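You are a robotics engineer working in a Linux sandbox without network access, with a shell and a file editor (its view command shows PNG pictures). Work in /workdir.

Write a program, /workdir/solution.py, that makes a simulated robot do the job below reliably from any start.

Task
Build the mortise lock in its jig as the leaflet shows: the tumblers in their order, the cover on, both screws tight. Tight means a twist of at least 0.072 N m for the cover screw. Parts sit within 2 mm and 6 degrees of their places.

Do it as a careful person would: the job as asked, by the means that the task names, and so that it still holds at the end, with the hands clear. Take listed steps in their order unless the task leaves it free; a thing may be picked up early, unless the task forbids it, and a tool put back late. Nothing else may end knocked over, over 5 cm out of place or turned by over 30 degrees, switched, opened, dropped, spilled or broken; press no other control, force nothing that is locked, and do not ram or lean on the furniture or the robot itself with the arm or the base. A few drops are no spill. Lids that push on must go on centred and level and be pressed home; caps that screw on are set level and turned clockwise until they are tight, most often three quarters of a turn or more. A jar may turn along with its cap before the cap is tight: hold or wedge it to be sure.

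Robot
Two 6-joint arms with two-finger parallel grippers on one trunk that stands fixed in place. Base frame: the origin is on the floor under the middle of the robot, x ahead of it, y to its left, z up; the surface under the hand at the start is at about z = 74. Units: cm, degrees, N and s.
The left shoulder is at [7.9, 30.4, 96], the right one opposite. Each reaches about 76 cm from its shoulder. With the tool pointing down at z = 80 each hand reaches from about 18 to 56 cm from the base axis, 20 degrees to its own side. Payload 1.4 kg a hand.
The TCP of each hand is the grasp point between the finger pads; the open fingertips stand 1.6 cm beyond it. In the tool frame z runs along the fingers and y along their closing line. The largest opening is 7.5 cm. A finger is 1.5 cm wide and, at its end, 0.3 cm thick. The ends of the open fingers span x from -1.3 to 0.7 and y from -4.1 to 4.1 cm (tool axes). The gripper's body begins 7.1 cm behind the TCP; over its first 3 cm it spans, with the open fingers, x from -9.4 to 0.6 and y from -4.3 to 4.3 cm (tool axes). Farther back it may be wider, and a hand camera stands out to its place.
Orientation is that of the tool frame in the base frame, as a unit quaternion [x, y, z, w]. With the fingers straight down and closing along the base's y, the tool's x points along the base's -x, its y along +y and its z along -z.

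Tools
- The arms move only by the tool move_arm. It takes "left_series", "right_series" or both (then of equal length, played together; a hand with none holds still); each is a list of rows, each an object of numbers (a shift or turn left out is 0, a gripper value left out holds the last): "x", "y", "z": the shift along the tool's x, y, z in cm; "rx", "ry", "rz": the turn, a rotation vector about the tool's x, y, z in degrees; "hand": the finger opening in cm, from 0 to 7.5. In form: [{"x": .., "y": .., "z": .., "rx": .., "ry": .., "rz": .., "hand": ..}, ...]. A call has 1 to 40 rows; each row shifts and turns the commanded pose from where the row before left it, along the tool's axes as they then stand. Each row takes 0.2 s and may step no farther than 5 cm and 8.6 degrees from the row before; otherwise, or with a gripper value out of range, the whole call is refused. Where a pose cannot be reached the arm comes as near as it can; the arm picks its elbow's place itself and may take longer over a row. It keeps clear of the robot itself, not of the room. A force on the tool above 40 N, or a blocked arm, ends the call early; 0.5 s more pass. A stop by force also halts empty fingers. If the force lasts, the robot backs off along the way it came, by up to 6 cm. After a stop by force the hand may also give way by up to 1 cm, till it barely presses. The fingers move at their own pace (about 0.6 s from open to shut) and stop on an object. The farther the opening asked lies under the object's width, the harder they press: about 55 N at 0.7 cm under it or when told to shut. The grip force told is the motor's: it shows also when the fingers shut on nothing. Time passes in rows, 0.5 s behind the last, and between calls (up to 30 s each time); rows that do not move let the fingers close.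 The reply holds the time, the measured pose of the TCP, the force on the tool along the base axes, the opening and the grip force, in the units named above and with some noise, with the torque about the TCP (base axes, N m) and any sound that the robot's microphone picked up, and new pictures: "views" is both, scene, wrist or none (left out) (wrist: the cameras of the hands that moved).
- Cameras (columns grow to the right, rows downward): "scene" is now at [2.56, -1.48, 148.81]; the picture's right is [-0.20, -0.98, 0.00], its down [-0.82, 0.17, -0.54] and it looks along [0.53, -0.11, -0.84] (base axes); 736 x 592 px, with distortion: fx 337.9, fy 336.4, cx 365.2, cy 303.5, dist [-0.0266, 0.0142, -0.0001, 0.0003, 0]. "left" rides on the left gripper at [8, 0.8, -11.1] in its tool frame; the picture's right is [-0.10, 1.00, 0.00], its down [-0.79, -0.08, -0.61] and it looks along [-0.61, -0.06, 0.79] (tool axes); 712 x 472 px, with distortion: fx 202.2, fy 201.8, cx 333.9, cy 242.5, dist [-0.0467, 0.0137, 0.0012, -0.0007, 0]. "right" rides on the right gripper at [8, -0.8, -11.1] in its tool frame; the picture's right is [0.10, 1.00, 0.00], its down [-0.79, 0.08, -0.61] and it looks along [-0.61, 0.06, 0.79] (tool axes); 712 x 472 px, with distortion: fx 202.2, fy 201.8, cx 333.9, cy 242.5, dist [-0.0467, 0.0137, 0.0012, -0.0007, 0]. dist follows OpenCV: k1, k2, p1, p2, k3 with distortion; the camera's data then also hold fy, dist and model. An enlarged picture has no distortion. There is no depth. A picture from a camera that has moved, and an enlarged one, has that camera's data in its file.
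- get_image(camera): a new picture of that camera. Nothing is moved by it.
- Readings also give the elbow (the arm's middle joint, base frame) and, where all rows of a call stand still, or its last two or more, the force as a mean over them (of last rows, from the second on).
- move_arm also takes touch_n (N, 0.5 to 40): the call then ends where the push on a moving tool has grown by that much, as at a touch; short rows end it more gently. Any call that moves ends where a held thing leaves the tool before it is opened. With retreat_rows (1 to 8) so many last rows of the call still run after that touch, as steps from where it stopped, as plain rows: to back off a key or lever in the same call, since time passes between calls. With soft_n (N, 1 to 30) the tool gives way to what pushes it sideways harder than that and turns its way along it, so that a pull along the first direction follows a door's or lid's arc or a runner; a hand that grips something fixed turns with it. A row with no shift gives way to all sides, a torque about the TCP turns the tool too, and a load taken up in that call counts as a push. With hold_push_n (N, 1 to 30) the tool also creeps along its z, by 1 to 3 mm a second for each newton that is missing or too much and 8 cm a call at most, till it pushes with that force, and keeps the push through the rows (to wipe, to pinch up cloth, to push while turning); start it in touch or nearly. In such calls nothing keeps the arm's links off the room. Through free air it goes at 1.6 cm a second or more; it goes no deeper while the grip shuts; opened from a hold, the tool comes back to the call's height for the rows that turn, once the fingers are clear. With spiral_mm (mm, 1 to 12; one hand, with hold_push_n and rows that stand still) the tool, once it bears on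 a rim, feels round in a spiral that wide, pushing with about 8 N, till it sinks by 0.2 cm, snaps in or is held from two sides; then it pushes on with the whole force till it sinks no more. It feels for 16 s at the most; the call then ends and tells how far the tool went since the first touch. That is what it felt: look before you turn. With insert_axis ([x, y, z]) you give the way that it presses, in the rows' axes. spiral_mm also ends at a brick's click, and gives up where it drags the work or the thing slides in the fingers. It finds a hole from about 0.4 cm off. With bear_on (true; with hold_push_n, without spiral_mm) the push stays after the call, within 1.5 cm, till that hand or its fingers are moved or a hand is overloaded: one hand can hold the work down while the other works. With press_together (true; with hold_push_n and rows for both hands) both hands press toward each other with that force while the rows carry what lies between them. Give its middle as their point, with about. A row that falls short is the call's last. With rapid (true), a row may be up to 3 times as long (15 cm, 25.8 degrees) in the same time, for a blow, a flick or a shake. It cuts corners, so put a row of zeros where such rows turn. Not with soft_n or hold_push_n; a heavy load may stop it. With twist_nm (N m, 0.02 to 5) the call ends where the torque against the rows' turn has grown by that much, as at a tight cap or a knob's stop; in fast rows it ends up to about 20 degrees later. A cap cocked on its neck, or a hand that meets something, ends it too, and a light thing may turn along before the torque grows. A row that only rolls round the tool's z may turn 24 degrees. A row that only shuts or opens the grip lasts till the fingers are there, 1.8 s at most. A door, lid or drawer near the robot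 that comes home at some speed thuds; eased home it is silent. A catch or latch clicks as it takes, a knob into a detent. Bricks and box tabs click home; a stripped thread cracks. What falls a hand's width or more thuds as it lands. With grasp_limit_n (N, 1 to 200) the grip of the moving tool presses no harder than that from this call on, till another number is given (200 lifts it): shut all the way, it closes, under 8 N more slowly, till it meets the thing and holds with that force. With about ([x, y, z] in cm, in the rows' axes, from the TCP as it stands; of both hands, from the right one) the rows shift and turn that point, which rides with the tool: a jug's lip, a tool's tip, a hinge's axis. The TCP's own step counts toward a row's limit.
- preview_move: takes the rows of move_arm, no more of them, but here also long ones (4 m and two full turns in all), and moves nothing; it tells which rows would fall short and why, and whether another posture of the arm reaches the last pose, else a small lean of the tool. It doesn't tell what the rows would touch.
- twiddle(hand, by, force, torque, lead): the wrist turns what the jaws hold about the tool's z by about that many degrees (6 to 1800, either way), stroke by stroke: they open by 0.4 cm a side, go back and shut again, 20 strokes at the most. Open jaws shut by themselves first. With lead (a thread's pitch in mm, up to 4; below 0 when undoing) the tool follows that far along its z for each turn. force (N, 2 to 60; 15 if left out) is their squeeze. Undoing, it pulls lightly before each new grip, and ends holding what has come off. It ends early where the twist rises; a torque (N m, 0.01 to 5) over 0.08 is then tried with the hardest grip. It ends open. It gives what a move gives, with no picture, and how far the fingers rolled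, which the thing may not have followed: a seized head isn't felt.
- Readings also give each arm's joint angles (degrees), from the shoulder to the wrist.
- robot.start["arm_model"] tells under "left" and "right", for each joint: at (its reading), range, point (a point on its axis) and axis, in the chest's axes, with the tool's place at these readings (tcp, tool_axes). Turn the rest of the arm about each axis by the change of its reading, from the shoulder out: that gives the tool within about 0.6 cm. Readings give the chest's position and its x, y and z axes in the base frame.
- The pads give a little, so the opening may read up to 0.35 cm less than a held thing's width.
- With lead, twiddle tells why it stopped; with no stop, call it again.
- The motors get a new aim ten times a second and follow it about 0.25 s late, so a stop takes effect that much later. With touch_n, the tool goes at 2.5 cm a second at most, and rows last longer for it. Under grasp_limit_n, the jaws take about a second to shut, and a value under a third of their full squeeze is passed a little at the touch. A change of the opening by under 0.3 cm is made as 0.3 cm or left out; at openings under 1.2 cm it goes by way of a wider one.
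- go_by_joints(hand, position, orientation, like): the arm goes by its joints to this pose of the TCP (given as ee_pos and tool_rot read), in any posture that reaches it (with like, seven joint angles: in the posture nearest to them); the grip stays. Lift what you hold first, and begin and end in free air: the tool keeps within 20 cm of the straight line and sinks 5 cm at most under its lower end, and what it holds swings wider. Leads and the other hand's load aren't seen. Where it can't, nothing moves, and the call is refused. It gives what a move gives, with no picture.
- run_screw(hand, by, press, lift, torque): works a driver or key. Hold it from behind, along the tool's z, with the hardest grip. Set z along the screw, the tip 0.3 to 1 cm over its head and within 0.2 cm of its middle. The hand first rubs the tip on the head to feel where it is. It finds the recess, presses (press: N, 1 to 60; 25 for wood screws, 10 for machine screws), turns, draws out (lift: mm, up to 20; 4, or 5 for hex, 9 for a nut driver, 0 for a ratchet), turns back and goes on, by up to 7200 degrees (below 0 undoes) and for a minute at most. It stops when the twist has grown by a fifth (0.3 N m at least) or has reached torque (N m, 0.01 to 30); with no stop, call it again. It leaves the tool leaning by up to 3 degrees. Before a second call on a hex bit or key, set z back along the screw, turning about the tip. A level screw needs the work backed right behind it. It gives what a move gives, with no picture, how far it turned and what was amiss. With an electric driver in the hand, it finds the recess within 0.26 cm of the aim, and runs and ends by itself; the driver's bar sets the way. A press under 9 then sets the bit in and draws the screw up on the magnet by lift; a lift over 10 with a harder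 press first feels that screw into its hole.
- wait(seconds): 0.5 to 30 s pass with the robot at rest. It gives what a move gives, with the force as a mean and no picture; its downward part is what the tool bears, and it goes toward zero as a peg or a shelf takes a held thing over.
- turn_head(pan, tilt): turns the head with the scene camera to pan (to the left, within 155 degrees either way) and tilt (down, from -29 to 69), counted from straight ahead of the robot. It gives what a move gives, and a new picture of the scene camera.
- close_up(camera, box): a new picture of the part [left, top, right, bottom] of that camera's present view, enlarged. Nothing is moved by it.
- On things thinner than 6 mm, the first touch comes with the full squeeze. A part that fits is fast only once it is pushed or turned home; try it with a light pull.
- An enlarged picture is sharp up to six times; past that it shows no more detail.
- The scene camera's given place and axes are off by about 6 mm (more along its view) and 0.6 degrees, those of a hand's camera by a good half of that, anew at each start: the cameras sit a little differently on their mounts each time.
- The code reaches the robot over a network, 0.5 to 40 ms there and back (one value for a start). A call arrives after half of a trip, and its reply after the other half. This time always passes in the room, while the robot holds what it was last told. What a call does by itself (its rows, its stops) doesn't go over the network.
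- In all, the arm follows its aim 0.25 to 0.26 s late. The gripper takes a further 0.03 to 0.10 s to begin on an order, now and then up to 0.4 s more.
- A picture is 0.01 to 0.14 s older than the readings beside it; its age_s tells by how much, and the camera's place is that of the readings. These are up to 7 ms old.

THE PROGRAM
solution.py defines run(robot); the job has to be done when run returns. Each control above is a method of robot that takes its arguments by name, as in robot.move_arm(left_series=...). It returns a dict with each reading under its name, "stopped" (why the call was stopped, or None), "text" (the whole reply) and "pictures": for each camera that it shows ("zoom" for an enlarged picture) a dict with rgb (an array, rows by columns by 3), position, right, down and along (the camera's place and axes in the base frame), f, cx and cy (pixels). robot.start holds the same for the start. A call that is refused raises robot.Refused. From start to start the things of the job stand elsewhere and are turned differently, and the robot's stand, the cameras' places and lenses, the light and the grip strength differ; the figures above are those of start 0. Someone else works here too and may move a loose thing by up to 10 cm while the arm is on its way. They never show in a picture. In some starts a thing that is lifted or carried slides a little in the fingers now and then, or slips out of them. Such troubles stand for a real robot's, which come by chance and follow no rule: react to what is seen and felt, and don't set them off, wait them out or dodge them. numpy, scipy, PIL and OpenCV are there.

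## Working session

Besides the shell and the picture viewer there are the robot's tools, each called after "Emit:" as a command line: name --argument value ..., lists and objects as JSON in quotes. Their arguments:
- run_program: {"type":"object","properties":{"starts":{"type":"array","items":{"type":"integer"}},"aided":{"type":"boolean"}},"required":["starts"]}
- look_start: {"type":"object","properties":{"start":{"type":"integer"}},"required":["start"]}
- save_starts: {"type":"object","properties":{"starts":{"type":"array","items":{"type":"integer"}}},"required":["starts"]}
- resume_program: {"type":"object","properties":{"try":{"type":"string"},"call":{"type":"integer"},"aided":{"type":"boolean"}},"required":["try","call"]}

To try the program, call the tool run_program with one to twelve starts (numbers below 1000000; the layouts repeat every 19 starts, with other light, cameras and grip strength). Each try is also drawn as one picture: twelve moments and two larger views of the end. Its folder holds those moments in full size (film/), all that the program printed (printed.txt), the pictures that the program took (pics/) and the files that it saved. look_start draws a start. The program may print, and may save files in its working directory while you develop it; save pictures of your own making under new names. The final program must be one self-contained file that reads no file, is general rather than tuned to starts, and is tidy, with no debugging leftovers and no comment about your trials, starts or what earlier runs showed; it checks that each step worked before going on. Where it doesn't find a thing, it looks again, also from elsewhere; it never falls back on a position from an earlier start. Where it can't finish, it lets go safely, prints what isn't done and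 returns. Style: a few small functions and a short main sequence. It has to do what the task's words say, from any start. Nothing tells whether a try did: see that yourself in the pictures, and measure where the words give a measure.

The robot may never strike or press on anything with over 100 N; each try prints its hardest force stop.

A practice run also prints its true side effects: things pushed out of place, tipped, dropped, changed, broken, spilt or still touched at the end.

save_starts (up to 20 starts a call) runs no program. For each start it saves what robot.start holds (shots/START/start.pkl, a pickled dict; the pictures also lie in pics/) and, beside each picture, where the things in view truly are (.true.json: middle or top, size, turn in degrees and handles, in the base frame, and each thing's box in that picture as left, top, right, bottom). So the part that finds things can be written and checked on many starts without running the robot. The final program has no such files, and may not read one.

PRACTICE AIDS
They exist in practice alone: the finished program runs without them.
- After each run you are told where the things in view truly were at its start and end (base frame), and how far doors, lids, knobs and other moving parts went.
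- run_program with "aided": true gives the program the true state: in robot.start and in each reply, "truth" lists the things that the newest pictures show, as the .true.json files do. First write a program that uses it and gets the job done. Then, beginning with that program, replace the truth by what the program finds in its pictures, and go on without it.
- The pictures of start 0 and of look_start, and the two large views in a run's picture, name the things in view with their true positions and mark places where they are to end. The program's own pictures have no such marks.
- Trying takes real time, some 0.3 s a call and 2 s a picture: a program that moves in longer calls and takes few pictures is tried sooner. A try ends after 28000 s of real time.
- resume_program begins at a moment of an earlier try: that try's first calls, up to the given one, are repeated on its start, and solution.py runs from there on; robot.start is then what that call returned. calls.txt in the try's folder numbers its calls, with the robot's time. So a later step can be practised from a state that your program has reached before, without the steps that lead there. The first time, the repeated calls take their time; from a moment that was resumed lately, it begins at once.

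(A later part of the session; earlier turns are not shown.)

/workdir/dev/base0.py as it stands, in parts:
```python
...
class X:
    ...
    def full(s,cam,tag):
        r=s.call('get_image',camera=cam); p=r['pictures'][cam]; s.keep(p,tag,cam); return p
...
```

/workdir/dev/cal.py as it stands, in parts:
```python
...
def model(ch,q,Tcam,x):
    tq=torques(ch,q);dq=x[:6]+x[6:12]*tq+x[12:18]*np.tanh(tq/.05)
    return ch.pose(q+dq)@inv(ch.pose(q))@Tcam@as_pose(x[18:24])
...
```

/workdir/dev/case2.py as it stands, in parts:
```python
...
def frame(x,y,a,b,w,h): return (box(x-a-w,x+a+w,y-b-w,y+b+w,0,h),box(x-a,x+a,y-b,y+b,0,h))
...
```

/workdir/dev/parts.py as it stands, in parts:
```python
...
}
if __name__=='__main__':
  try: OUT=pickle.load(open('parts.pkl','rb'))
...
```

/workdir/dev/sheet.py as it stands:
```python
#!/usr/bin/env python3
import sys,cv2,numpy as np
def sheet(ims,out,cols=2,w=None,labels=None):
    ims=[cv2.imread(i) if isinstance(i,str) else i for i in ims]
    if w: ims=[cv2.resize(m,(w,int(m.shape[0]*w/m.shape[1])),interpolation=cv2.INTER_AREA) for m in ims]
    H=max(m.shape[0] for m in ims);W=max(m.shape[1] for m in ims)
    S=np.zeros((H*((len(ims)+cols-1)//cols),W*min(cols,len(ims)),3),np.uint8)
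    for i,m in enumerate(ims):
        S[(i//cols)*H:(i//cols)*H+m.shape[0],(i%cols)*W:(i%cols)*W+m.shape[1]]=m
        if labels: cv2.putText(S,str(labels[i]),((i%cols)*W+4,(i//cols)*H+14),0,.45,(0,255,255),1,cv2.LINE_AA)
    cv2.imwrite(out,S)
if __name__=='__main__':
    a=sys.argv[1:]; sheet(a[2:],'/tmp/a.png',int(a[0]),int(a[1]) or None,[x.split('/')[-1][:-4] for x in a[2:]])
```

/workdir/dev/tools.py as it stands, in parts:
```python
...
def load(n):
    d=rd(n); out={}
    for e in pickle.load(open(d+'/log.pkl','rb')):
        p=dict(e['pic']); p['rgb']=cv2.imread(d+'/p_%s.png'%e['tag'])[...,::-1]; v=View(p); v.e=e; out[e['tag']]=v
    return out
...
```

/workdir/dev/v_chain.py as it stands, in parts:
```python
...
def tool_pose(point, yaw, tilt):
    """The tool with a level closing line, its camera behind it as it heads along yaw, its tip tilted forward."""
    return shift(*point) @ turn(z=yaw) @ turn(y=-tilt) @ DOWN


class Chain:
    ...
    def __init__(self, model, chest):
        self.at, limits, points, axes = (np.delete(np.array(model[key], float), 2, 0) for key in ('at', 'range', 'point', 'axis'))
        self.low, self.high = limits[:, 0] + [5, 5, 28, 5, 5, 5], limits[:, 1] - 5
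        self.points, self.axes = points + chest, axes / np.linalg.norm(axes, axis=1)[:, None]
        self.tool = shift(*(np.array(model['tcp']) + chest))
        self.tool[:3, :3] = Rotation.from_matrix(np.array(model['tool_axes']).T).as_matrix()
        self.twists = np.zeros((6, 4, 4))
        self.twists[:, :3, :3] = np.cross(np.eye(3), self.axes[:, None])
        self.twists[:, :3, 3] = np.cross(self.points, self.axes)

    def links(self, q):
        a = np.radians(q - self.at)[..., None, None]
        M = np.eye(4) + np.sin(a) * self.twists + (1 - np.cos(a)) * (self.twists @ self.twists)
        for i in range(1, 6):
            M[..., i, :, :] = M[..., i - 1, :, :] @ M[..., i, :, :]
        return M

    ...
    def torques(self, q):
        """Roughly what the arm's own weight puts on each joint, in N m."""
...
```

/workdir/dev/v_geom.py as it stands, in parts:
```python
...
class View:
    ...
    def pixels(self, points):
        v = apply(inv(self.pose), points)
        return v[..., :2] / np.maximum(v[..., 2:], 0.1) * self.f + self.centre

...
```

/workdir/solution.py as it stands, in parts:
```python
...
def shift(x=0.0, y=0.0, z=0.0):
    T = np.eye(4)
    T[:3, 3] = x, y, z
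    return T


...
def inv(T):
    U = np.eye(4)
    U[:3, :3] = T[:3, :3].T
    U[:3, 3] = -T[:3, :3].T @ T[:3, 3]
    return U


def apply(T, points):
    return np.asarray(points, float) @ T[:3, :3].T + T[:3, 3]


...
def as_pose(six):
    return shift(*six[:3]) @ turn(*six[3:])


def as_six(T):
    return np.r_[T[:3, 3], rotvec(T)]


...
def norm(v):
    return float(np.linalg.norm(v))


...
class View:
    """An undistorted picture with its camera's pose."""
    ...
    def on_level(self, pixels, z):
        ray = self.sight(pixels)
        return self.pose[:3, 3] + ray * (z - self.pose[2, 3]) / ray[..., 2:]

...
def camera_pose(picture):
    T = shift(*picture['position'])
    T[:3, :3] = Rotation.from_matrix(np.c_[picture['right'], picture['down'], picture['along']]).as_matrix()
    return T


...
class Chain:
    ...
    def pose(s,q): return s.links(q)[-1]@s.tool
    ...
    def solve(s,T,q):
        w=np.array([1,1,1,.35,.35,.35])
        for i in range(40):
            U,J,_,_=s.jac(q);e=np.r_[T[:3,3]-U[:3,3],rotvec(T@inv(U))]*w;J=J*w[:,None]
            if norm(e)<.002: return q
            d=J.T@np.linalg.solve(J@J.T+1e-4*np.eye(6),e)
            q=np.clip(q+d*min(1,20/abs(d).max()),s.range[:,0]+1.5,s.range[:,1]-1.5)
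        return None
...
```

```bash
cd /workdir/dev; cat > v_arm.py <<'E'


# ---------------------------------------------------------------- the arms

PLAY = np.array([0.3, 0.8, 0.7, 0.5, 0.3, 0.3])  # how far friction lets each joint trail its command
# What an arm's readings miss: joint offsets, give per N m, the camera's seat, the shoulder's place.
USUAL_ERRORS = np.r_[np.zeros(6), 0, 0.08, 0.03, 0.45, 0.45, 0, np.zeros(9)]
ERROR_SPREAD = np.r_[np.full(6, 2.0), 0.01, 0.04, 0.05, 0.3, 0.3, 0.01, np.full(3, 0.3), np.full(3, 0.3), 0.6, 0.6, 0.1]


class Arm:
    """One arm with its camera. Poses are true ones, as far as the arm's errors are known."""

    def __init__(self, robot, side):
        self.robot, self.side, self.lens = robot, side, robot.start['pictures'][side]
        self.chain = Chain(robot.start['arm_model'][side], np.array(robot.start['chest position']))
        self.read(robot.start)
        self.command, self.errors = self.q, USUAL_ERRORS.copy()
        self.mount = inv(self.chain.pose(self.q)) @ camera_pose(self.lens)

    def read(self, reply):
        T = shift(*reply[self.side + '_ee_pos'])
        T[:3, :3] = Rotation.from_quat(reply[self.side + '_tool_rot']).as_matrix()
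        coarse = np.delete(reply[self.side + '_joint angles'], 2)
        fine = self.chain.solve(T, coarse)
        self.q = fine if np.isfinite(fine).all() else coarse
        self.width, self.reply = reply[self.side + '_gripper_width'], reply

    def bend(self, q, errors):
        return errors[:6] + errors[6:12] * self.chain.torques(q)

    def tool(self, q=None, errors=None):
        q, errors = self.q if q is None else q, self.errors if errors is None else errors
        return shift(*errors[18:]) @ self.chain.pose(q + self.bend(q, errors))

    def eye(self, errors=None):
        """The camera's pose in the tool frame."""
        return self.mount @ as_pose((self.errors if errors is None else errors)[12:18])

    def joints_for(self, T, near=None):
        q = self.chain.solve(shift(*-self.errors[18:]) @ T, near)
        return q - self.bend(q - self.bend(q, self.errors), self.errors)

    def follow(self, path, hand=None, touching=False, **options):
        """Lead the joints through path, a row for each entry, commanding them ahead by their play."""
        lead, last, rows = np.clip(self.command - self.q, -PLAY, PLAY), self.q, []
        for q in path:
            lead, last = np.clip(lead + 12 * PLAY * (q - last), -PLAY, PLAY), q
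            rows += self.rows(self.command, q + lead)
            self.command = q + lead
        if hand is not None:
            rows[0]['hand'] = hand
        for i in range(0, len(rows), 40):
            self.read(self.robot.move_arm(**{self.side + '_series': rows[i:i + 40]}, **options))
            if self.reply['stopped']:
                self.command = self.q
                return False
        if not touching:
            self.command = self.q + lead
        return True

    def rows(self, a, b):
        step = as_six(inv(self.chain.pose(a)) @ self.chain.pose(b))
        if norm(step[:3]) > 4.8 or norm(step[3:]) > 8.3 or np.abs(b - a).max() > 10:
            return self.rows(a, (a + b) / 2) + self.rows((a + b) / 2, b)
        return [dict(zip(('x', 'y', 'z', 'rx', 'ry', 'rz'), map(float, step)))]

    def glide(self, *stops, pace=3.5, **options):
        """Go through joint angles in turn, easing out of the start and into the end; pace is in cm a row."""
        stops = np.array([self.q, *stops])
        fine = np.vstack([np.linspace(a, b, 12, endpoint=False) for a, b in zip(stops, stops[1:])] + [stops[-1]])
        T = self.chain.pose(fine)
        steps = as_six(inv(T[:-1]) @ T[1:])
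        way = np.r_[0, np.cumsum(np.maximum(np.linalg.norm(steps[:, :3], axis=1), np.linalg.norm(steps[:, 3:], axis=1) / 1.8))]
        t = np.linspace(0, 1, int(1.25 * way[-1] / pace) + 3)[1:]
        t = way[-1] * (t + t * t * (3 - 2 * t)) / 2
        return self.follow([*np.stack([np.interp(t, way, joint) for joint in fine.T], 1), stops[-1]], **options)

    def grip(self, width):
        self.read(self.robot.move_arm(**{self.side + '_series': [{'hand': float(width)}]}))

    def look(self, point, radius):
        """An enlarged picture of what lies within radius of a point."""
        camera = self.tool() @ self.eye()
        return View(close_up(self.robot, self.side, self.lens, apply(inv(camera), point), radius), camera)


def close_up(robot, name, lens, point, radius):
    """A camera's picture of the surroundings of a point given in its own frame."""
    flat, size = point[:2] / max(point[2], 1), np.array(lens['rgb'].shape[1::-1])
    flat = flat * np.polyval([lens['dist'][1], lens['dist'][0], 1], min(flat @ flat, 3))
    half = size / 2 / np.clip(size[1] / 2 * point[2] / radius / lens['f'], 1.1, 6)
    middle = np.clip(flat * lens['f'] + [lens['cx'], lens['cy']], half, size - half)
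    return robot.close_up(camera=name, box=[int(v) for v in np.r_[middle - half, middle + half]])['pictures']['zoom']
E
cat > x_log.py <<'E'


import pickle,time
np.set_printoptions(suppress=True,linewidth=200,precision=2)
LOG=[]
def keep(v,tag,**k):
    LOG.append(dict(tag=tag,f=v.f,centre=v.centre,pose=v.pose,**k))
    cv2.imwrite('p_%s.png'%tag,v.rgb[...,::-1]); pickle.dump(LOG,open('log.pkl','wb'))
    return v
def state(*arms): return {a.side:dict(q=a.q,tool=a.tool(),width=a.width,errors=a.errors,mount=a.mount) for a in arms}
E
cat > mk.py <<'E'
#!/usr/bin/env python3
import sys
open('/workdir/solution.py','w').write(''.join(open('/workdir/dev/%s.py'%n).read() for n in sys.argv[1:]))
compile(open('/workdir/solution.py').read(),'s','exec')
E
cat >> tools.py <<'E'
def load2(n,start=None):
    d=glob.glob('/workdir/runs/%03d_start%s'%(n,'*' if start is None else start))[0]; out={}
    for e in pickle.load(open(d+'/log.pkl','rb')):
        v=View(dict(rgb=cv2.imread(d+'/p_%s.png'%e['tag'])[...,::-1],f=e['f'],cx=e['centre'][0],cy=e['centre'][1]),e['pose']); v.e=e; out[e['tag']]=v
    return out
E
python3 - <<'E'
import pickle,numpy as np
c=pickle.load(open('/workdir/dev/cal7.pkl','rb'))
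for s in c: print(s,np.r_[c[s][:12],c[s][18:24]].round(3).tolist(),c[s][24:].round(2))
E
grep -i -o "electric[^;]*" ../runs/010_start7/printed.txt | head; grep -h -o '"name": "electric[^}]*' ../shots/7/pics/*true.json
```

```text
right [0.617, -1.688, 0.696, -1.122, 1.513, -1.466, 0.0, 0.079, 0.054, 0.335, 0.023, 0.002, -0.005, 0.012, 0.15, 0.479, -0.0, -0.067] [-0.05 -0.13 -0.    0.    0.    0.08]
left [1.018, -1.821, 0.345, -1.584, 2.785, 2.645, 0.0, 0.091, 0.009, 0.735, 0.1, 0.01, -0.116, -0.37, 0.312, 0.205, 0.23, 0.091] [ 0.34 -0.02  0.01 -0.    0.01 -0.18]
```

```bash
cd /workdir/dev; cat > x11.py <<'E'


def goto(a,T,**k):
    for i in range(2):
        q=a.joints_for(T)
        if not np.isfinite(q).all(): print('unreachable',a.side,T[:3,3]); return False
        a.glide(q,**k)
        e=as_six(inv(T)@a.tool()); print(a.side,i,e,a.reply['stopped'])
    return True
def run(robot):
    L,R=Arm(robot,'left'),Arm(robot,'right')
    R.errors=np.array([0.617, -1.688, 0.696, -1.122, 1.513, -1.466, 0.0, 0.079, 0.054, 0.335, 0.023, 0.002, -0.005, 0.012, 0.15, 0.479, -0.0, -0.067,0.05,.13,0])
    L.errors=np.array([1.018, -1.821, 0.345, -1.584, 2.785, 2.645, 0.0, 0.091, 0.009, 0.735, 0.1, 0.01, -0.116, -0.37, 0.312, 0.205, 0.23, 0.091,-.34,0,0])
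    L.glide(np.array([80,0,95,80,90,0.]));R.glide(np.array([-80,0,95,80,90,0.]))
    r=robot.turn_head(pan=-5,tilt=58);lens=r['pictures']['scene'];keep(View(lens),'scene')
    print({k:v for k,v in lens.items() if k!='rgb'})
    D=[t for t in r['truth'] if 'driver' in t['name']];print(r['truth'][-6:])
    D=np.array(D[0]['centre'])
    for tag,box in(('sq',[300,250,420,370]),('tall',[300,200,400,400]),('wide',[200,250,500,350])):
        p=robot.close_up(camera='scene',box=box)['pictures']['zoom'];print(tag,p['rgb'].shape,p['f'])
    keep(View(close_up(robot,'scene',lens,apply(inv(camera_pose(lens)),D-[0,0,5]),12)),'sdrv')
    for i,(off,yaw,tilt) in enumerate([((-17,0,-2),0,45),((-13,-13,-2),45,45),((-15,11,-2),-35,45),((-15,0,-8),0,30),((-17,0,7),0,30)]):
        if goto(R,tool_pose(D+off,yaw,tilt)):
            keep(R.look(D-[0,0,4],14),'drv%d'%i,**state(R));keep(R.look(D+[0,0,1],7.5),'drvt%d'%i,**state(R));keep(R.look(D-[0,0,9],5),'drvb%d'%i,**state(R))
    goto(R,tool_pose([38,-18,90],0,0))
    P=np.array([40,0,80.5])
    goto(R,tool_pose(P,0,0),hand=3)
    for i,w in enumerate((7.5,3,1,0)):
        R.grip(w);print(R.width)
        keep(R.look(apply(R.tool(),[0,0,-.5]),max(2.5,w*.45)),'own%d'%i,**state(R))
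    R.grip(3)
    goto(L,tool_pose([36,26,92],-60,20))
    k=0
    for lp,ly,lt in(([40,13,84],-90,25),([40,24,88],-90,40)):
        goto(L,tool_pose(lp,ly,lt))
        for yaw in (0,45,90,125,-40):
            if goto(R,tool_pose(P,yaw,0)):
                if lp[1]<20: keep(L.look(apply(R.tool(),[0,0,0]),3.2),'fin%d'%k,**state(L,R))
                keep(L.look(apply(R.tool(),[0,0,-10]),16),'hand%d'%k,**state(L,R));k+=1
    keep(View(close_up(robot,'scene',lens,apply(inv(camera_pose(lens)),apply(R.tool(),[0,0,-14])),20)),'sarm',**state(L,R))
E
python3 mk.py v_geom v_case v_chain v_arm x_log x11
```

```text
(no output)
```

Emit:
run_program --starts '[7]' --aided true

```text
start 7: the program crashed; ended at 10 s after 3 calls; force stops 0; side effects: none; picture: runs/011_start7/film.png
truly, at the start (base frame, cm): latch bolt middle [61.3, 26.9, 74.8], turned 165.0 degrees; bolt spring middle [48.0, 20.1, 75.1], turned -90.0 degrees; spindle follower middle [31.9, 24.2, 75.1], turned 69.0 degrees; return rocker middle [39.2, 42.2, 74.7], turned -121.0 degrees; throw cam middle [54.4, 38.9, 74.7], turned -45.0 degrees; clutch motor middle [30.0, 9.3, 74.7], turned 163.0 degrees; deadbolt middle [52.7, -26.9, 75.2], turned -170.0 degrees; brass tumbler middle [38.7, -31.5, 75.4], turned -90.0 degrees; black tumbler middle [38.7, -37.0, 75.4], turned -90.0 degrees; steel tumbler middle [38.7, -26.0, 75.4], turned -90.0 degrees; bolt switch middle [38.7, -48.6, 74.7], turned 166.0 degrees; mortise cover middle [36.9, -6.0, 76.2], turned 88.0 degrees; cover screw middle [48.4, -49.2, 74.3], turned 88.0 degrees; cover screw middle [51.5, -48.2, 74.3], turned -146.0 degrees; latch parts board middle [43.5, 22.5, 74.5], turned -90.0 degrees; bolt parts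 board middle [43.0, -33.0, 74.8], turned -90.0 degrees
truly, at the end (base frame, cm): latch bolt middle [61.3, 26.9, 74.8], turned 165.0 degrees; bolt spring middle [48.0, 20.1, 75.1], turned -90.0 degrees; spindle follower middle [31.9, 24.2, 75.1], turned 69.0 degrees; return rocker middle [39.2, 42.2, 74.7], turned -121.0 degrees; throw cam middle [54.4, 38.9, 74.7], turned -45.0 degrees; clutch motor middle [30.0, 9.3, 74.7], turned 163.0 degrees; deadbolt middle [52.7, -26.9, 75.2], turned -170.0 degrees; brass tumbler middle [38.7, -31.5, 75.4], turned -90.0 degrees; black tumbler middle [38.7, -37.0, 75.4], turned -90.0 degrees; steel tumbler middle [38.7, -26.0, 75.4], turned -90.0 degrees; bolt switch middle [38.7, -48.6, 74.7], turned 166.0 degrees; mortise cover middle [36.9, -6.0, 76.2], turned 88.0 degrees; cover screw middle [48.4, -49.2, 74.3], turned 88.0 degrees; cover screw middle [51.5, -48.2, 74.3], turned -146.0 degrees; cover plate rest middle [36.7, -3.2, 74.7], turned -88.0 degrees
{'position': array([  2.57,  -0.63, 148.69]), 'right': array([-0.09, -1.  ,  0.  ]), 'down': array([-0.85,  0.07, -0.53]), 'along': array([ 0.53, -0.05, -0.85]), 'f': 391.1, 'cx': 365.2, 'cy': 303.5, 'fy': 389.4, 'dist': array([-0.03,  0.01, -0.  ,  0.  ,  0.  ]), 'model': 'radial', 'age_s': 0.045}
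[{'name': 'black tumbler', 'centre': [38.7, -37.0, 75.4], 'size': [2.2, 5.2, 0.3], 'yaw': -90.0, 'tilt': 0, 'foot_top_z': [75.3, 75.6]}, {'name': 'steel tumbler', 'centre': [38.7, -26.0, 75.4], 'size': [2.2, 5.2, 0.3], 'yaw': -90.0, 'tilt': 0, 'foot_top_z': [75.3, 75.6]}, {'name': 'bolt switch', 'centre': [38.7, -48.6, 74.7], 'size': [1.0, 2.0, 1.4], 'yaw': 166.0, 'tilt': 0, 'foot_top_z': [74.0, 75.4]}, {'name': 'mortise cover', 'centre': [36.9, -6.0, 76.2], 'size': [17.6, 9.8, 1.4], 'yaw': 88.0, 'tilt': 0, 'foot_top_z': [75.5, 76.9]}, {'name': 'cover screw', 'centre': [48.4, -49.2, 74.3], 'size': [0.9, 0.9, 1.8], 'yaw': 88.0, 'tilt': 80, 'foot_top_z': [73.6, 75.1]}, {'name': 'cover plate rest', 'centre': [36.7, -3.2, 74.7], 'size': [15.0, 10.0, 1.5], 'yaw': -88.0, 'tilt': 0, 'foot_top_z': [74.0, 75.5]}]
Traceback (most recent call last):
  File "solution.py", line 530, in run
    D=np.array(D[0]['centre'])
               ~^^^
IndexError: list index out of range
```

View /workdir/runs/011_start7/p_scene.png

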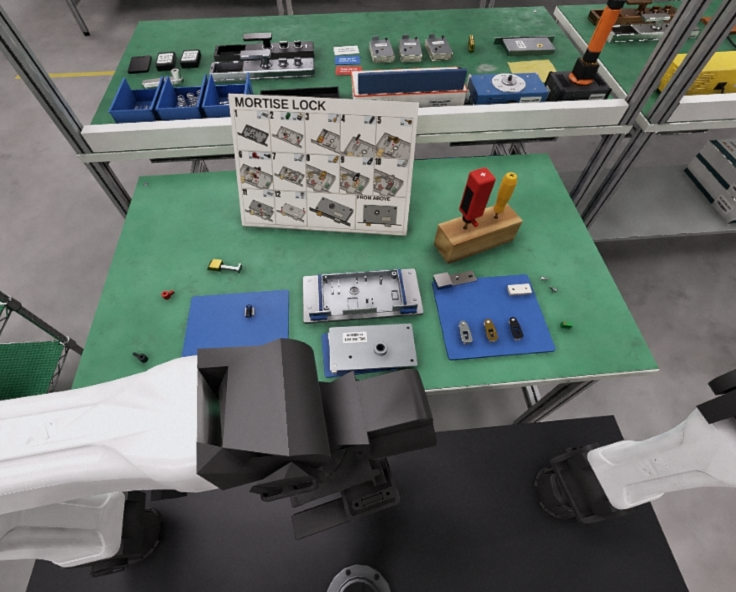

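```bash
cd /workdir/dev; python3 - <<'E'
import pickle
st=pickle.load(open('../shots/0/start.pkl','rb'))
for k in('at','range','axis'): print(st['arm_model']['left'][k])
E
```

```text
[-12.94, 7.3, 0.0, 101.05, 72.22, 90.91, -12.65]
[[-148.0, 173.0], [-88.0, 118.0], [0.0, 0.0], [2.0, 175.0], [-88.0, 88.0], [2.0, 178.0], [-118.0, 118.0]]
[[0.0, 0.0, -1.0], [-0.224, 0.9746, 0.0], [0.0, 0.0, 0.0], [-0.224, 0.9746, 0.0], [-0.224, 0.9746, 0.0], [0.9745, 0.224, -0.0098], [0.0131, -0.0133, 0.9998]]
```

```bash
cd /workdir/dev; python3 - <<'E'
s=open('v_chain.py').read()
a=s.index("        self.at, limits");b=s.index("        self.tool = shift")
s=s[:a]+'''        limits, points, axes = (np.delete(np.array(model[key], float), 2, 0) for key in ('range', 'point', 'axis'))
        self.sense = np.where([1, 0, 0, 0, 1, 1], np.sign(axes[0, 2]), 1)
        self.at = self.angles(model['at'])
        self.low, self.high = np.r_[-110, limits[1:, 0] + [5, 28, 5, 5, 5]], np.r_[110, limits[1:, 1] - 5]
        self.points, self.axes = points + chest, axes * (self.sense / np.linalg.norm(axes, axis=1))[:, None]
'''+s[b:]
s=s.replace('''    def links(self, q):''','''    def angles(self, reading):
        """Joint readings, counted the same way round on both arms."""
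        middle = np.array([0, 0, 0, 0, 90, 0])
        return middle + self.sense * (np.delete(reading, 2) - middle)

    def links(self, q):''')
open('v_chain.py','w').write(s)
s=open('v_arm.py').read()
s=s.replace("np.delete(reply[self.side + '_joint angles'], 2)","self.chain.angles(reply[self.side + '_joint angles'])")
open('v_arm.py','w').write(s)
s=open('x11.py').read()
s=s.replace("[1.018, -1.821, 0.345, -1.584, 2.785, 2.645,","[-1.018, -1.821, 0.345, -1.584, -2.785, -2.645,")
s=s.replace("""    D=[t for t in r['truth'] if 'driver' in t['name']];print(r['truth'][-6:])
    D=np.array(D[0]['centre'])
""","""    D=View(lens).on_level([482,174],96.6)-[0,0,6.7];print(D)
""")
open('x11.py','w').write(s)
E
python3 mk.py v_geom v_case v_chain v_arm x_log x11
```

```text
(no output)
```

Emit:
run_program --starts '[7]' --aided true

```text
start 7: the program ran to its end; ended at 101 s after 87 calls; force stops 0; side effects: none; picture: runs/012_start7/film.png
truly, at the start (base frame, cm): latch bolt middle [61.3, 26.9, 74.8], turned 165.0 degrees; bolt spring middle [48.0, 20.1, 75.1], turned -90.0 degrees; spindle follower middle [31.9, 24.2, 75.1], turned 69.0 degrees; return rocker middle [39.2, 42.2, 74.7], turned -121.0 degrees; throw cam middle [54.4, 38.9, 74.7], turned -45.0 degrees; clutch motor middle [30.0, 9.3, 74.7], turned 163.0 degrees; deadbolt middle [52.7, -26.9, 75.2], turned -170.0 degrees; brass tumbler middle [38.7, -31.5, 75.4], turned -90.0 degrees; black tumbler middle [38.7, -37.0, 75.4], turned -90.0 degrees; steel tumbler middle [38.7, -26.0, 75.4], turned -90.0 degrees; bolt switch middle [38.7, -48.6, 74.7], turned 166.0 degrees; mortise cover middle [36.9, -6.0, 76.2], turned 88.0 degrees; cover screw middle [48.4, -49.2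, 74.3], turned 88.0 degrees; cover screw middle [51.5, -48.2, 74.3], turned -146.0 degrees; latch parts board middle [43.5, 22.5, 74.5], turned -90.0 degrees; bolt parts board middle [43.0, -33.0, 74.8], turned -90.0 degrees
truly, at the end (base frame, cm): latch bolt middle [61.3, 26.9, 74.8], turned 165.0 degrees; bolt spring middle [48.0, 20.1, 75.1], turned -90.0 degrees; spindle follower middle [31.9, 24.2, 75.1], turned 69.0 degrees; return rocker middle [39.2, 42.2, 74.7], turned -121.0 degrees; throw cam middle [54.4, 38.9, 74.7], turned -45.0 degrees; clutch motor middle [30.0, 9.3, 74.7], turned 163.0 degrees; deadbolt middle [52.7, -26.9, 75.2], turned -170.0 degrees; brass tumbler middle [38.7, -31.5, 75.4], turned -90.0 degrees; black tumbler middle [38.7, -37.0, 75.4], turned -90.0 degrees; steel tumbler middle [38.7, -26.0, 75.4], turned -90.0 degrees; bolt switch middle [38.7, -48.6, 74.7], turned 166.0 degrees; mortise cover middle [36.9, -6.0, 76.2], turned 88.0 degrees; cover screw middle [48.4, -49.2, 74.3], turned 88.0 degrees; cover screw middle [51.5, -48.2, 74.3], turned -146.0 degrees; cover plate rest middle [36.7, -3.2, 74.7], turned -88.0 degrees; mortise case middle [50.4, -5.0, 76.0], turned -90.0 degrees
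truly, parts that move: way bar (green end pushed in: it drives in; red: o slides from -5 (shut) to 5 (open) mm: 5 at the start, 5 to 5 on the way, 5 at the end
{'position': array([  2.58,  -0.62, 148.69]), 'right': array([-0.09, -1.  ,  0.  ]), 'down': array([-0.84,  0.07, -0.53]), 'along': array([ 0.53, -0.05, -0.85]), 'f': 391.1, 'cx': 365.2, 'cy': 303.5, 'fy': 389.4, 'dist': array([-0.03,  0.01, -0.  ,  0.  ,  0.  ]), 'model': 'radial', 'age_s': 0.026}
[ 63.09 -29.11  89.9 ]
sq (589, 736, 3) 1908.3
tall (589, 736, 3) 1143.8
wide (589, 736, 3) 955.4
right 0 [ 0.4   0.14  0.12 -0.61  0.69  0.38] None
right 1 [-0.25 -0.14 -0.22  0.53 -0.63 -0.18] None
right 0 [ 0.09 -0.13 -0.13  0.04  0.24  0.17] None
right 1 [-0.02 -0.01  0.15  0.01 -0.01 -0.14] None
right 0 [ 0.07  0.05 -0.1  -0.24  0.27 -0.08] None
right 1 [-0.05  0.06  0.02 -0.29 -0.19  0.14] None
right 0 [ 0.24 -0.17 -0.09  0.49  0.47  0.31] None
right 1 [-0.11  0.03  0.06 -0.09  0.01 -0.12] None
right 0 [-0.06  0.05 -0.18 -0.23 -0.51 -0.2 ] None
right 1 [-0.07 -0.07 -0.05  0.18  0.07  0.04] None
right 0 [ 0.02  0.1   0.02 -0.07  0.16 -0.15] None
right 1 [-0.   -0.03  0.04 -0.07  0.05  0.19] None
right 0 [-0.17  0.1  -0.06 -0.37 -0.58  0.09] None
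right 1 [ 0.05 -0.01 -0.04  0.19  0.21 -0.04] None
7.49
3.0
1.01
0.0
left 0 [ 0.24 -0.16  0.4   0.97  0.1  -0.51] None
left 1 [-0.4   0.29 -0.34 -0.86 -0.93  0.38] None
left 0 [ 0.08 -0.25  0.31  0.69  0.32 -0.22] None
left 1 [-0.12  0.27 -0.22 -0.76 -0.29  0.15] None
right 0 [ 0.14 -0.13  0.37  0.3   0.44 -0.04] None
right 1 [-0.08  0.17 -0.11 -0.15 -0.36 -0.03] None
right 0 [ 0.2  -0.02 -0.33  0.08 -0.07  6.18] None
right 1 [ 0.17 -0.04 -0.33 -0.02 -0.11  5.93] None
right 0 [ 0.57  0.34  0.35 -0.29  0.47 29.74] None
right 1 [ 0.57  0.34  0.35 -0.29  0.47 29.74] None
right 0 [ 0.26  0.61  0.34 -0.44  0.38 64.59] None
right 1 [ 0.27  0.6   0.33 -0.44  0.38 64.43] None
right 0 [ 0.07 -0.02 -0.1  -0.07  0.22 -0.52] None
right 1 [-0.03 -0.14  0.1   0.12 -0.22  0.1 ] None
left 0 [ 0.32 -0.63  0.1   1.02  0.52 -0.83] None
left 1 [-0.22  0.51 -0.19 -0.76 -0.06  0.78] None
right 0 [-0.28  0.2  -0.5  -0.26 -0.47  0.09] None
right 1 [ 0.17 -0.05  0.36  0.07  0.21  0.08] None
right 0 [-0.13 -0.02 -0.43  0.01 -0.04  0.09] None
right 1 [ 0.09  0.04  0.52 -0.09 -0.09 -0.16] None
right 0 [ 0.04 -0.08 -0.04  0.07  0.27  0.17] None
right 1 [-0.01  0.08 -0.05 -0.09 -0.06 -0.15] None
right 0 [ 0.1  -0.02  0.01 -0.14 -0.08  0.13] None
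right 1 [-0.02  0.05 -0.01 -0.03  0.12 -0.22] None
right 0 [-0.1   0.07 -0.16 -0.07  0.22 -0.01] None
right 1 [ 0.12 -0.19  0.53  0.26 -0.15  0.1 ] None
```

```bash
cd /workdir/runs/012_start7; python3 ../../dev/sheet.py 4 480 p_drv[0-2].png p_sdrv.png p_drvt[0-4].png p_drvb[0-3].png p_drv[34].png p_sarm.png; cp /tmp/a.png /tmp/b.png;  python3 ../../dev/sheet.py 4 480 p_own*.png p_fin[0124].png p_hand[04-9].png
```

```text
(no output)
```

View /tmp/b.png

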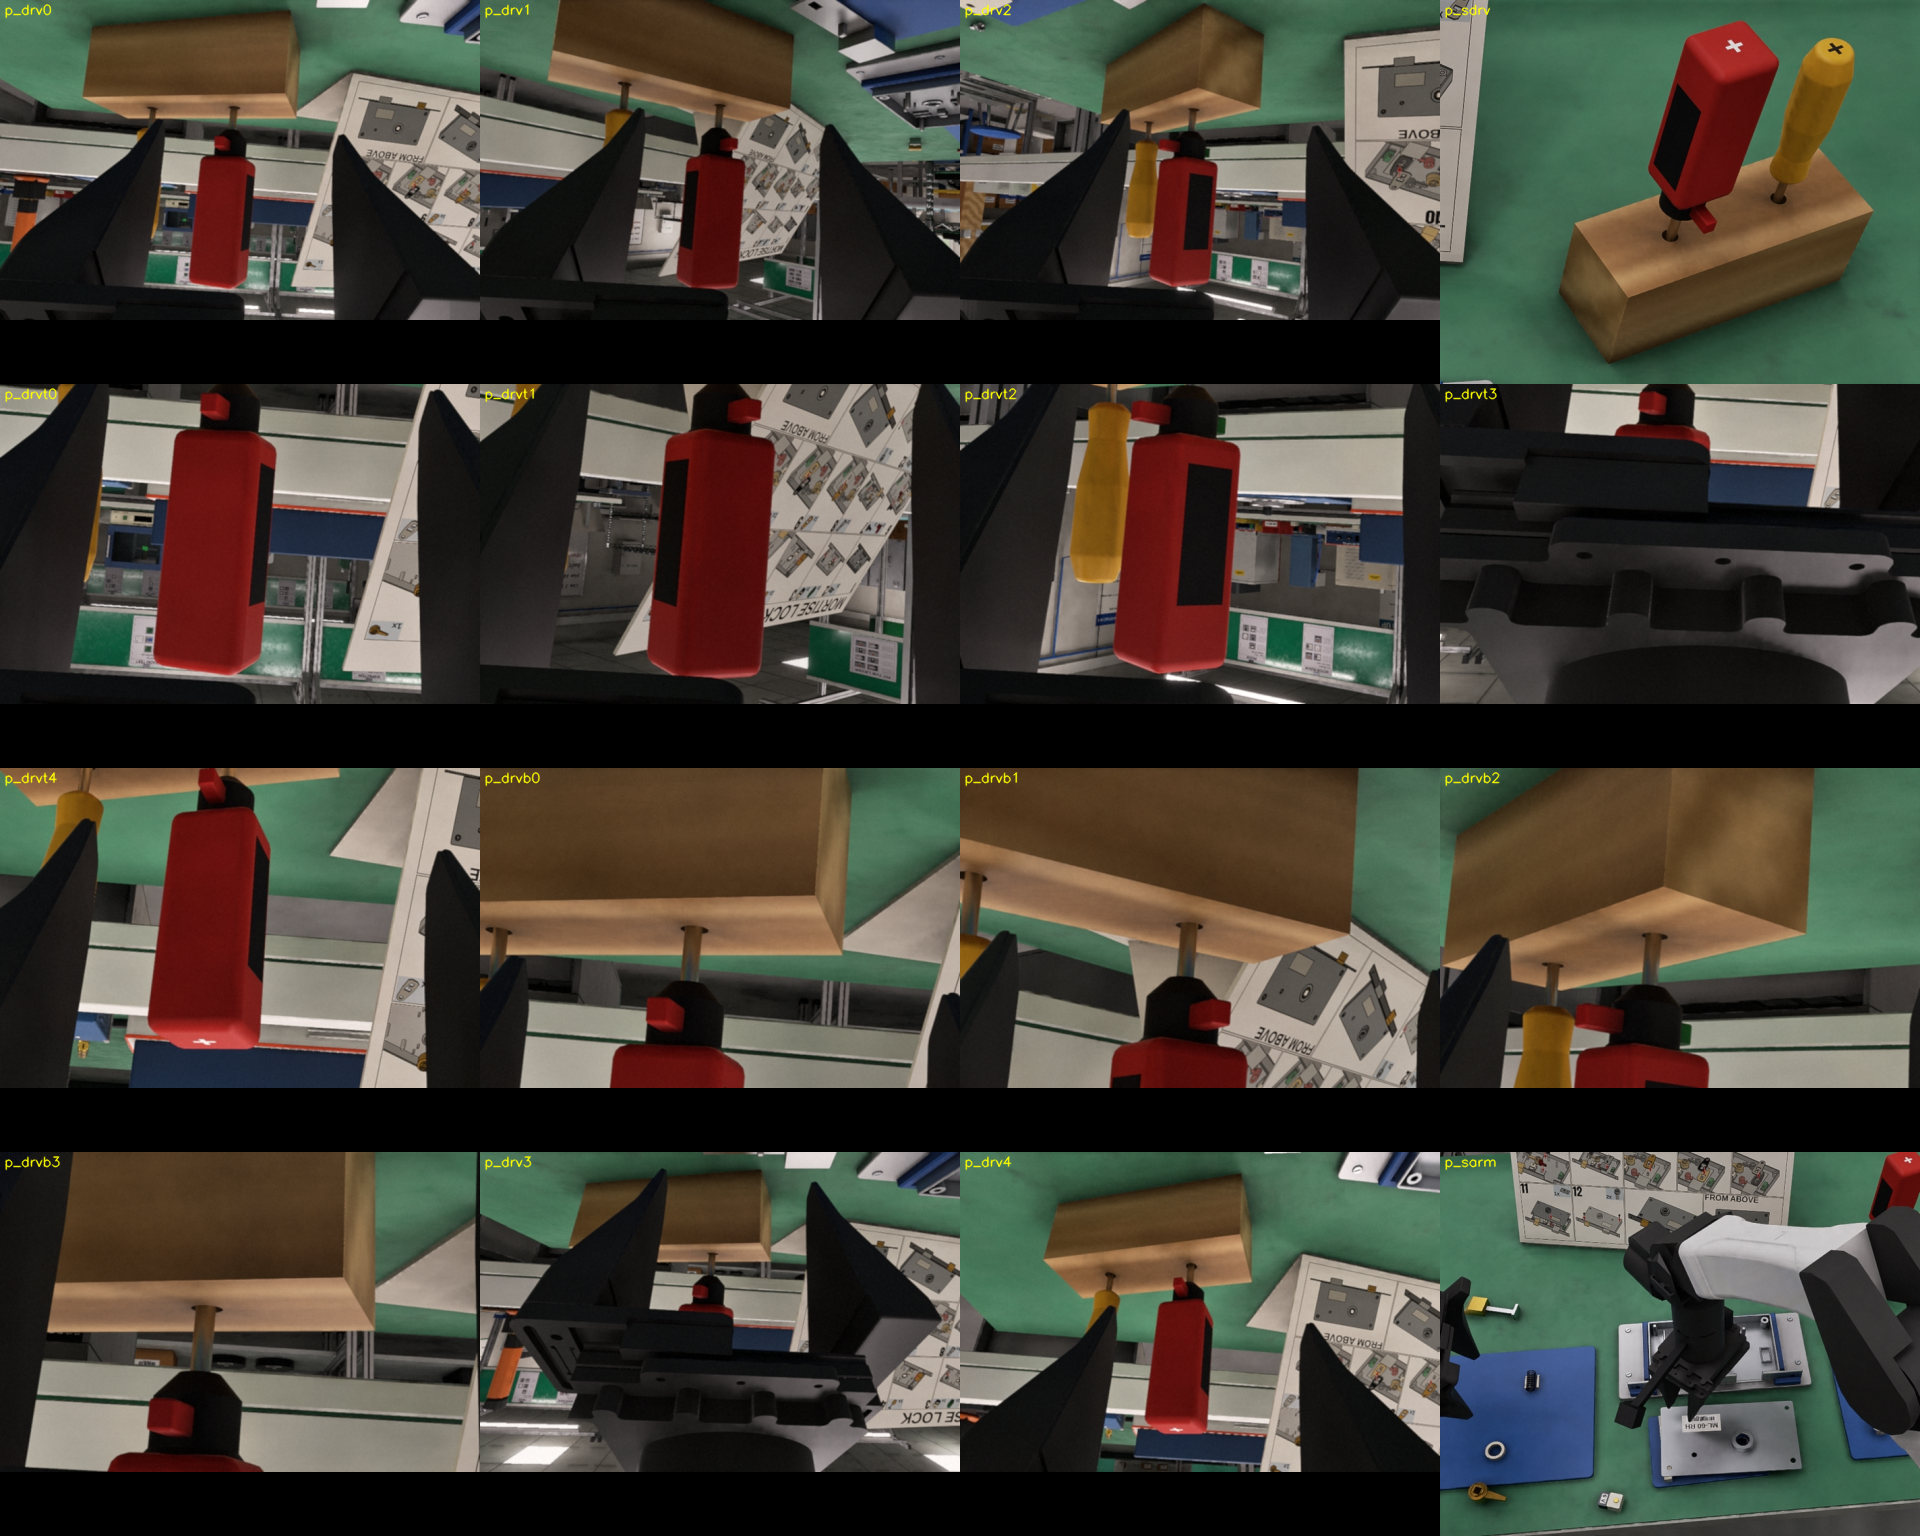

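View /tmp/a.png

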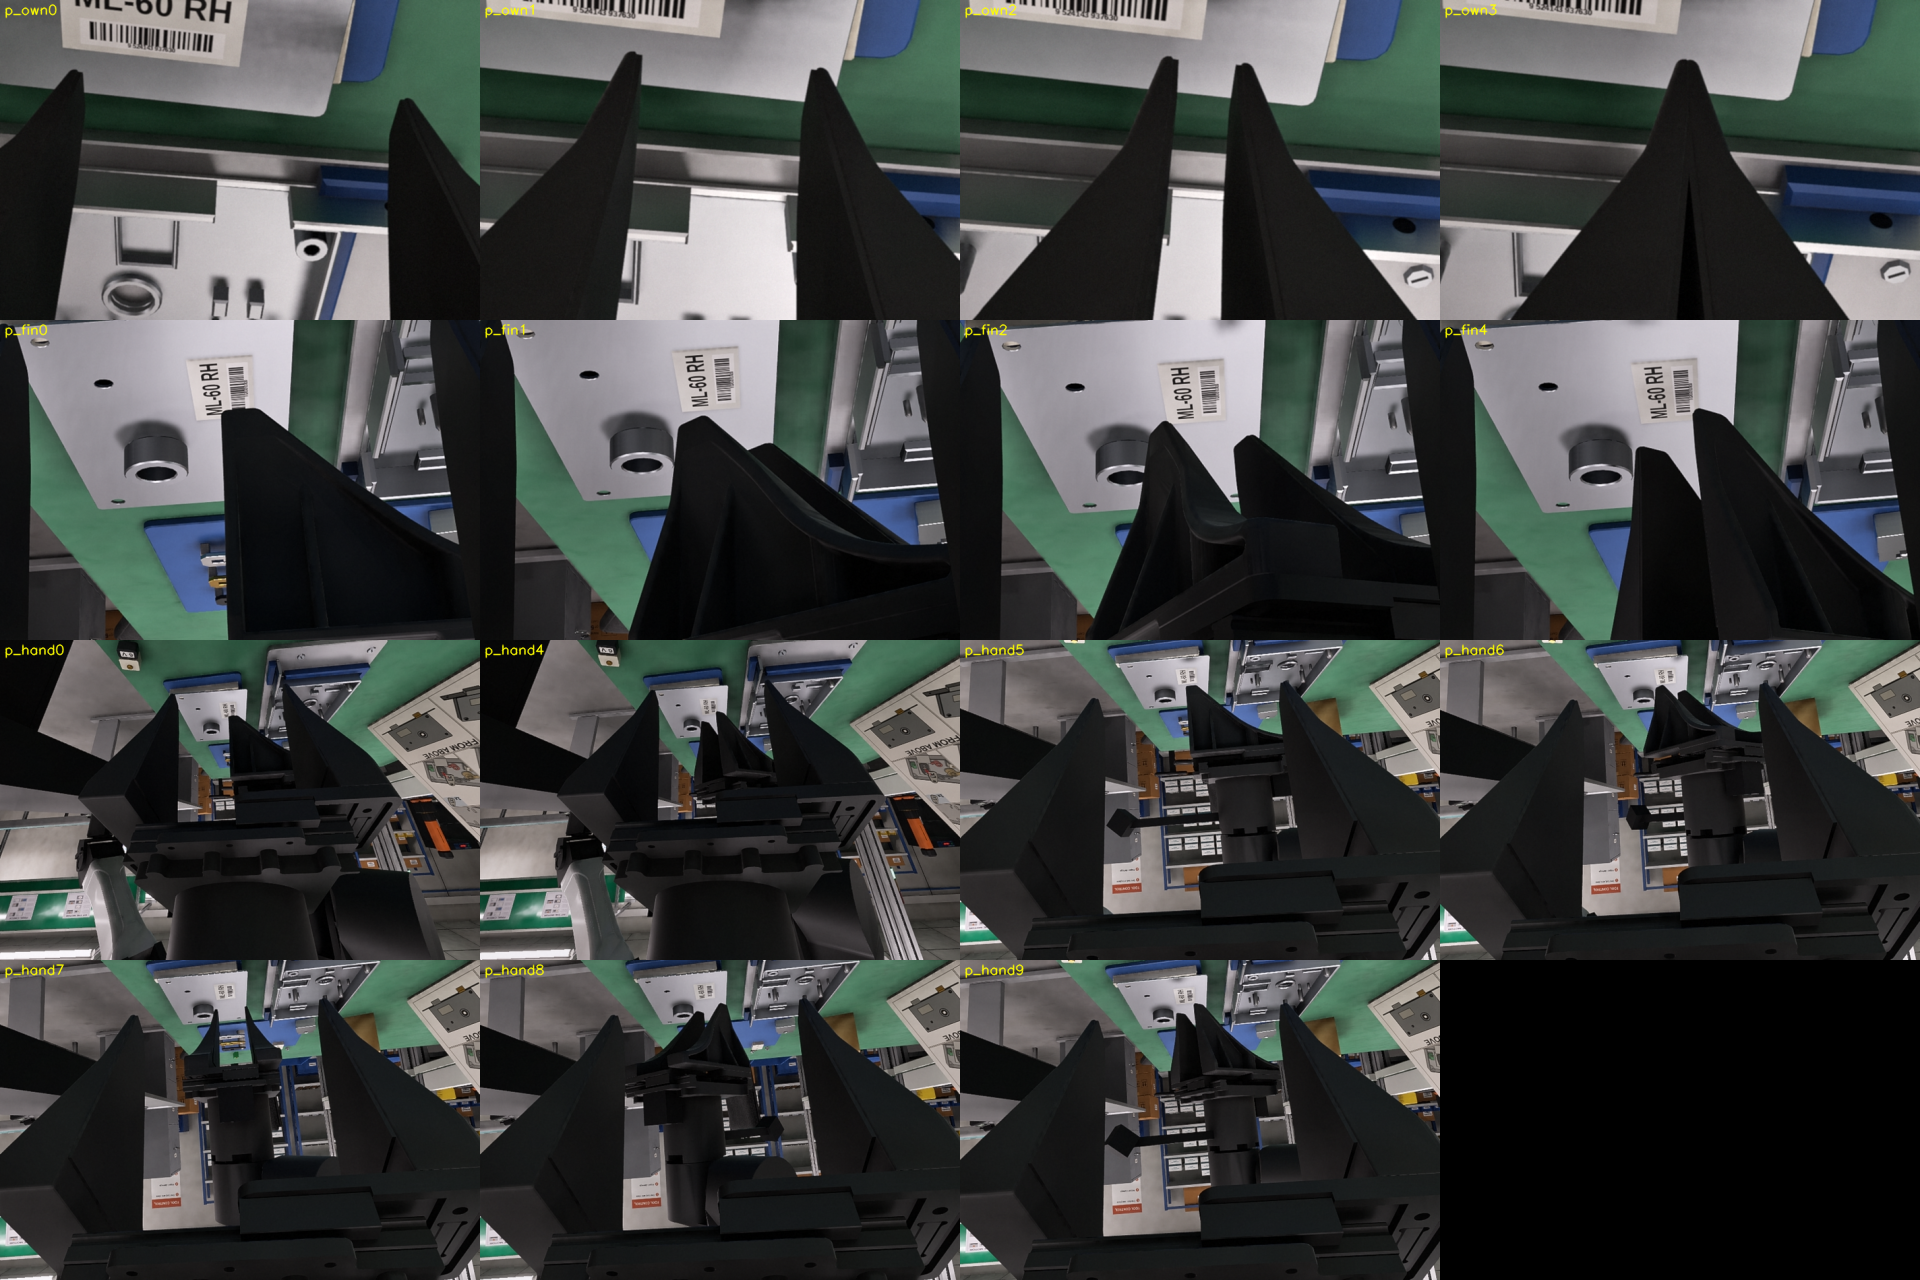

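```bash
cd /workdir/dev; cat > /tmp/r.py <<'E'
import sys; sys.path.insert(0,'/workdir/dev')
from tools import *
V=load2(12)
def rect(v,T,a0,a1,b0,b1,s,g=1):
    # plane z=0 of T; picture right = x, down = y
    xs=np.arange(a0,a1,1/s);ys=np.arange(b0,b1,1/s);P=np.stack(np.broadcast_arrays(xs[None],ys[:,None],0.),-1)
    im=cv2.remap(v.rgb,v.pixels(apply(T,P)).astype(np.float32),None,cv2.INTER_CUBIC)[...,::-1];im=(255*(im/255.)**.6).astype(np.uint8).copy();o=im.copy()
    for x in np.arange(np.ceil(a0/g)*g,a1,g): c=int(round((x-a0)*s));cv2.line(o,(c,0),(c,9999),(0,255,255),1);cv2.putText(im,'%g'%x,(c+2,12),0,.4,(0,0,255),1)
    for y in np.arange(np.ceil(b0/g)*g,b1,g): c=int(round((y-b0)*s));cv2.line(o,(0,c),(9999,c),(0,255,255),1);cv2.putText(im,'%g'%y,(0,c-2),0,.4,(0,0,255),1)
    return cv2.addWeighted(im,.75,o,.25,0)
if __name__=='__main__':
  XZ=np.eye(4);XZ[:3,:3]=np.array([[1,0,0],[0,0,1],[0,-1,0]]).T
  YZ=np.eye(4);YZ[:3,:3]=np.array([[0,1,0],[0,0,1],[1,0,0]]).T
  t=lambda k:V[k].e['right']['tool']
  ims=[rect(V['fin0'],t('fin0')@shift(y=1.7)@XZ,-7,2,-7,2.5,60),rect(V['hand5'],t('hand5')@XZ,-12,11,-20,3,24,2),rect(V['hand7'],t('hand7')@shift(x=-4)@YZ,-10,10,-20,3,24,2),
     rect(V['own1'],t('own1')@shift(x=.45)@YZ,-4,4,-6,2.5,65)]
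  sheet(ims,'/tmp/a.png',2)
E
python3 /tmp/r.py; cp /tmp/r.py rect.py
```

```text
(no output)
```

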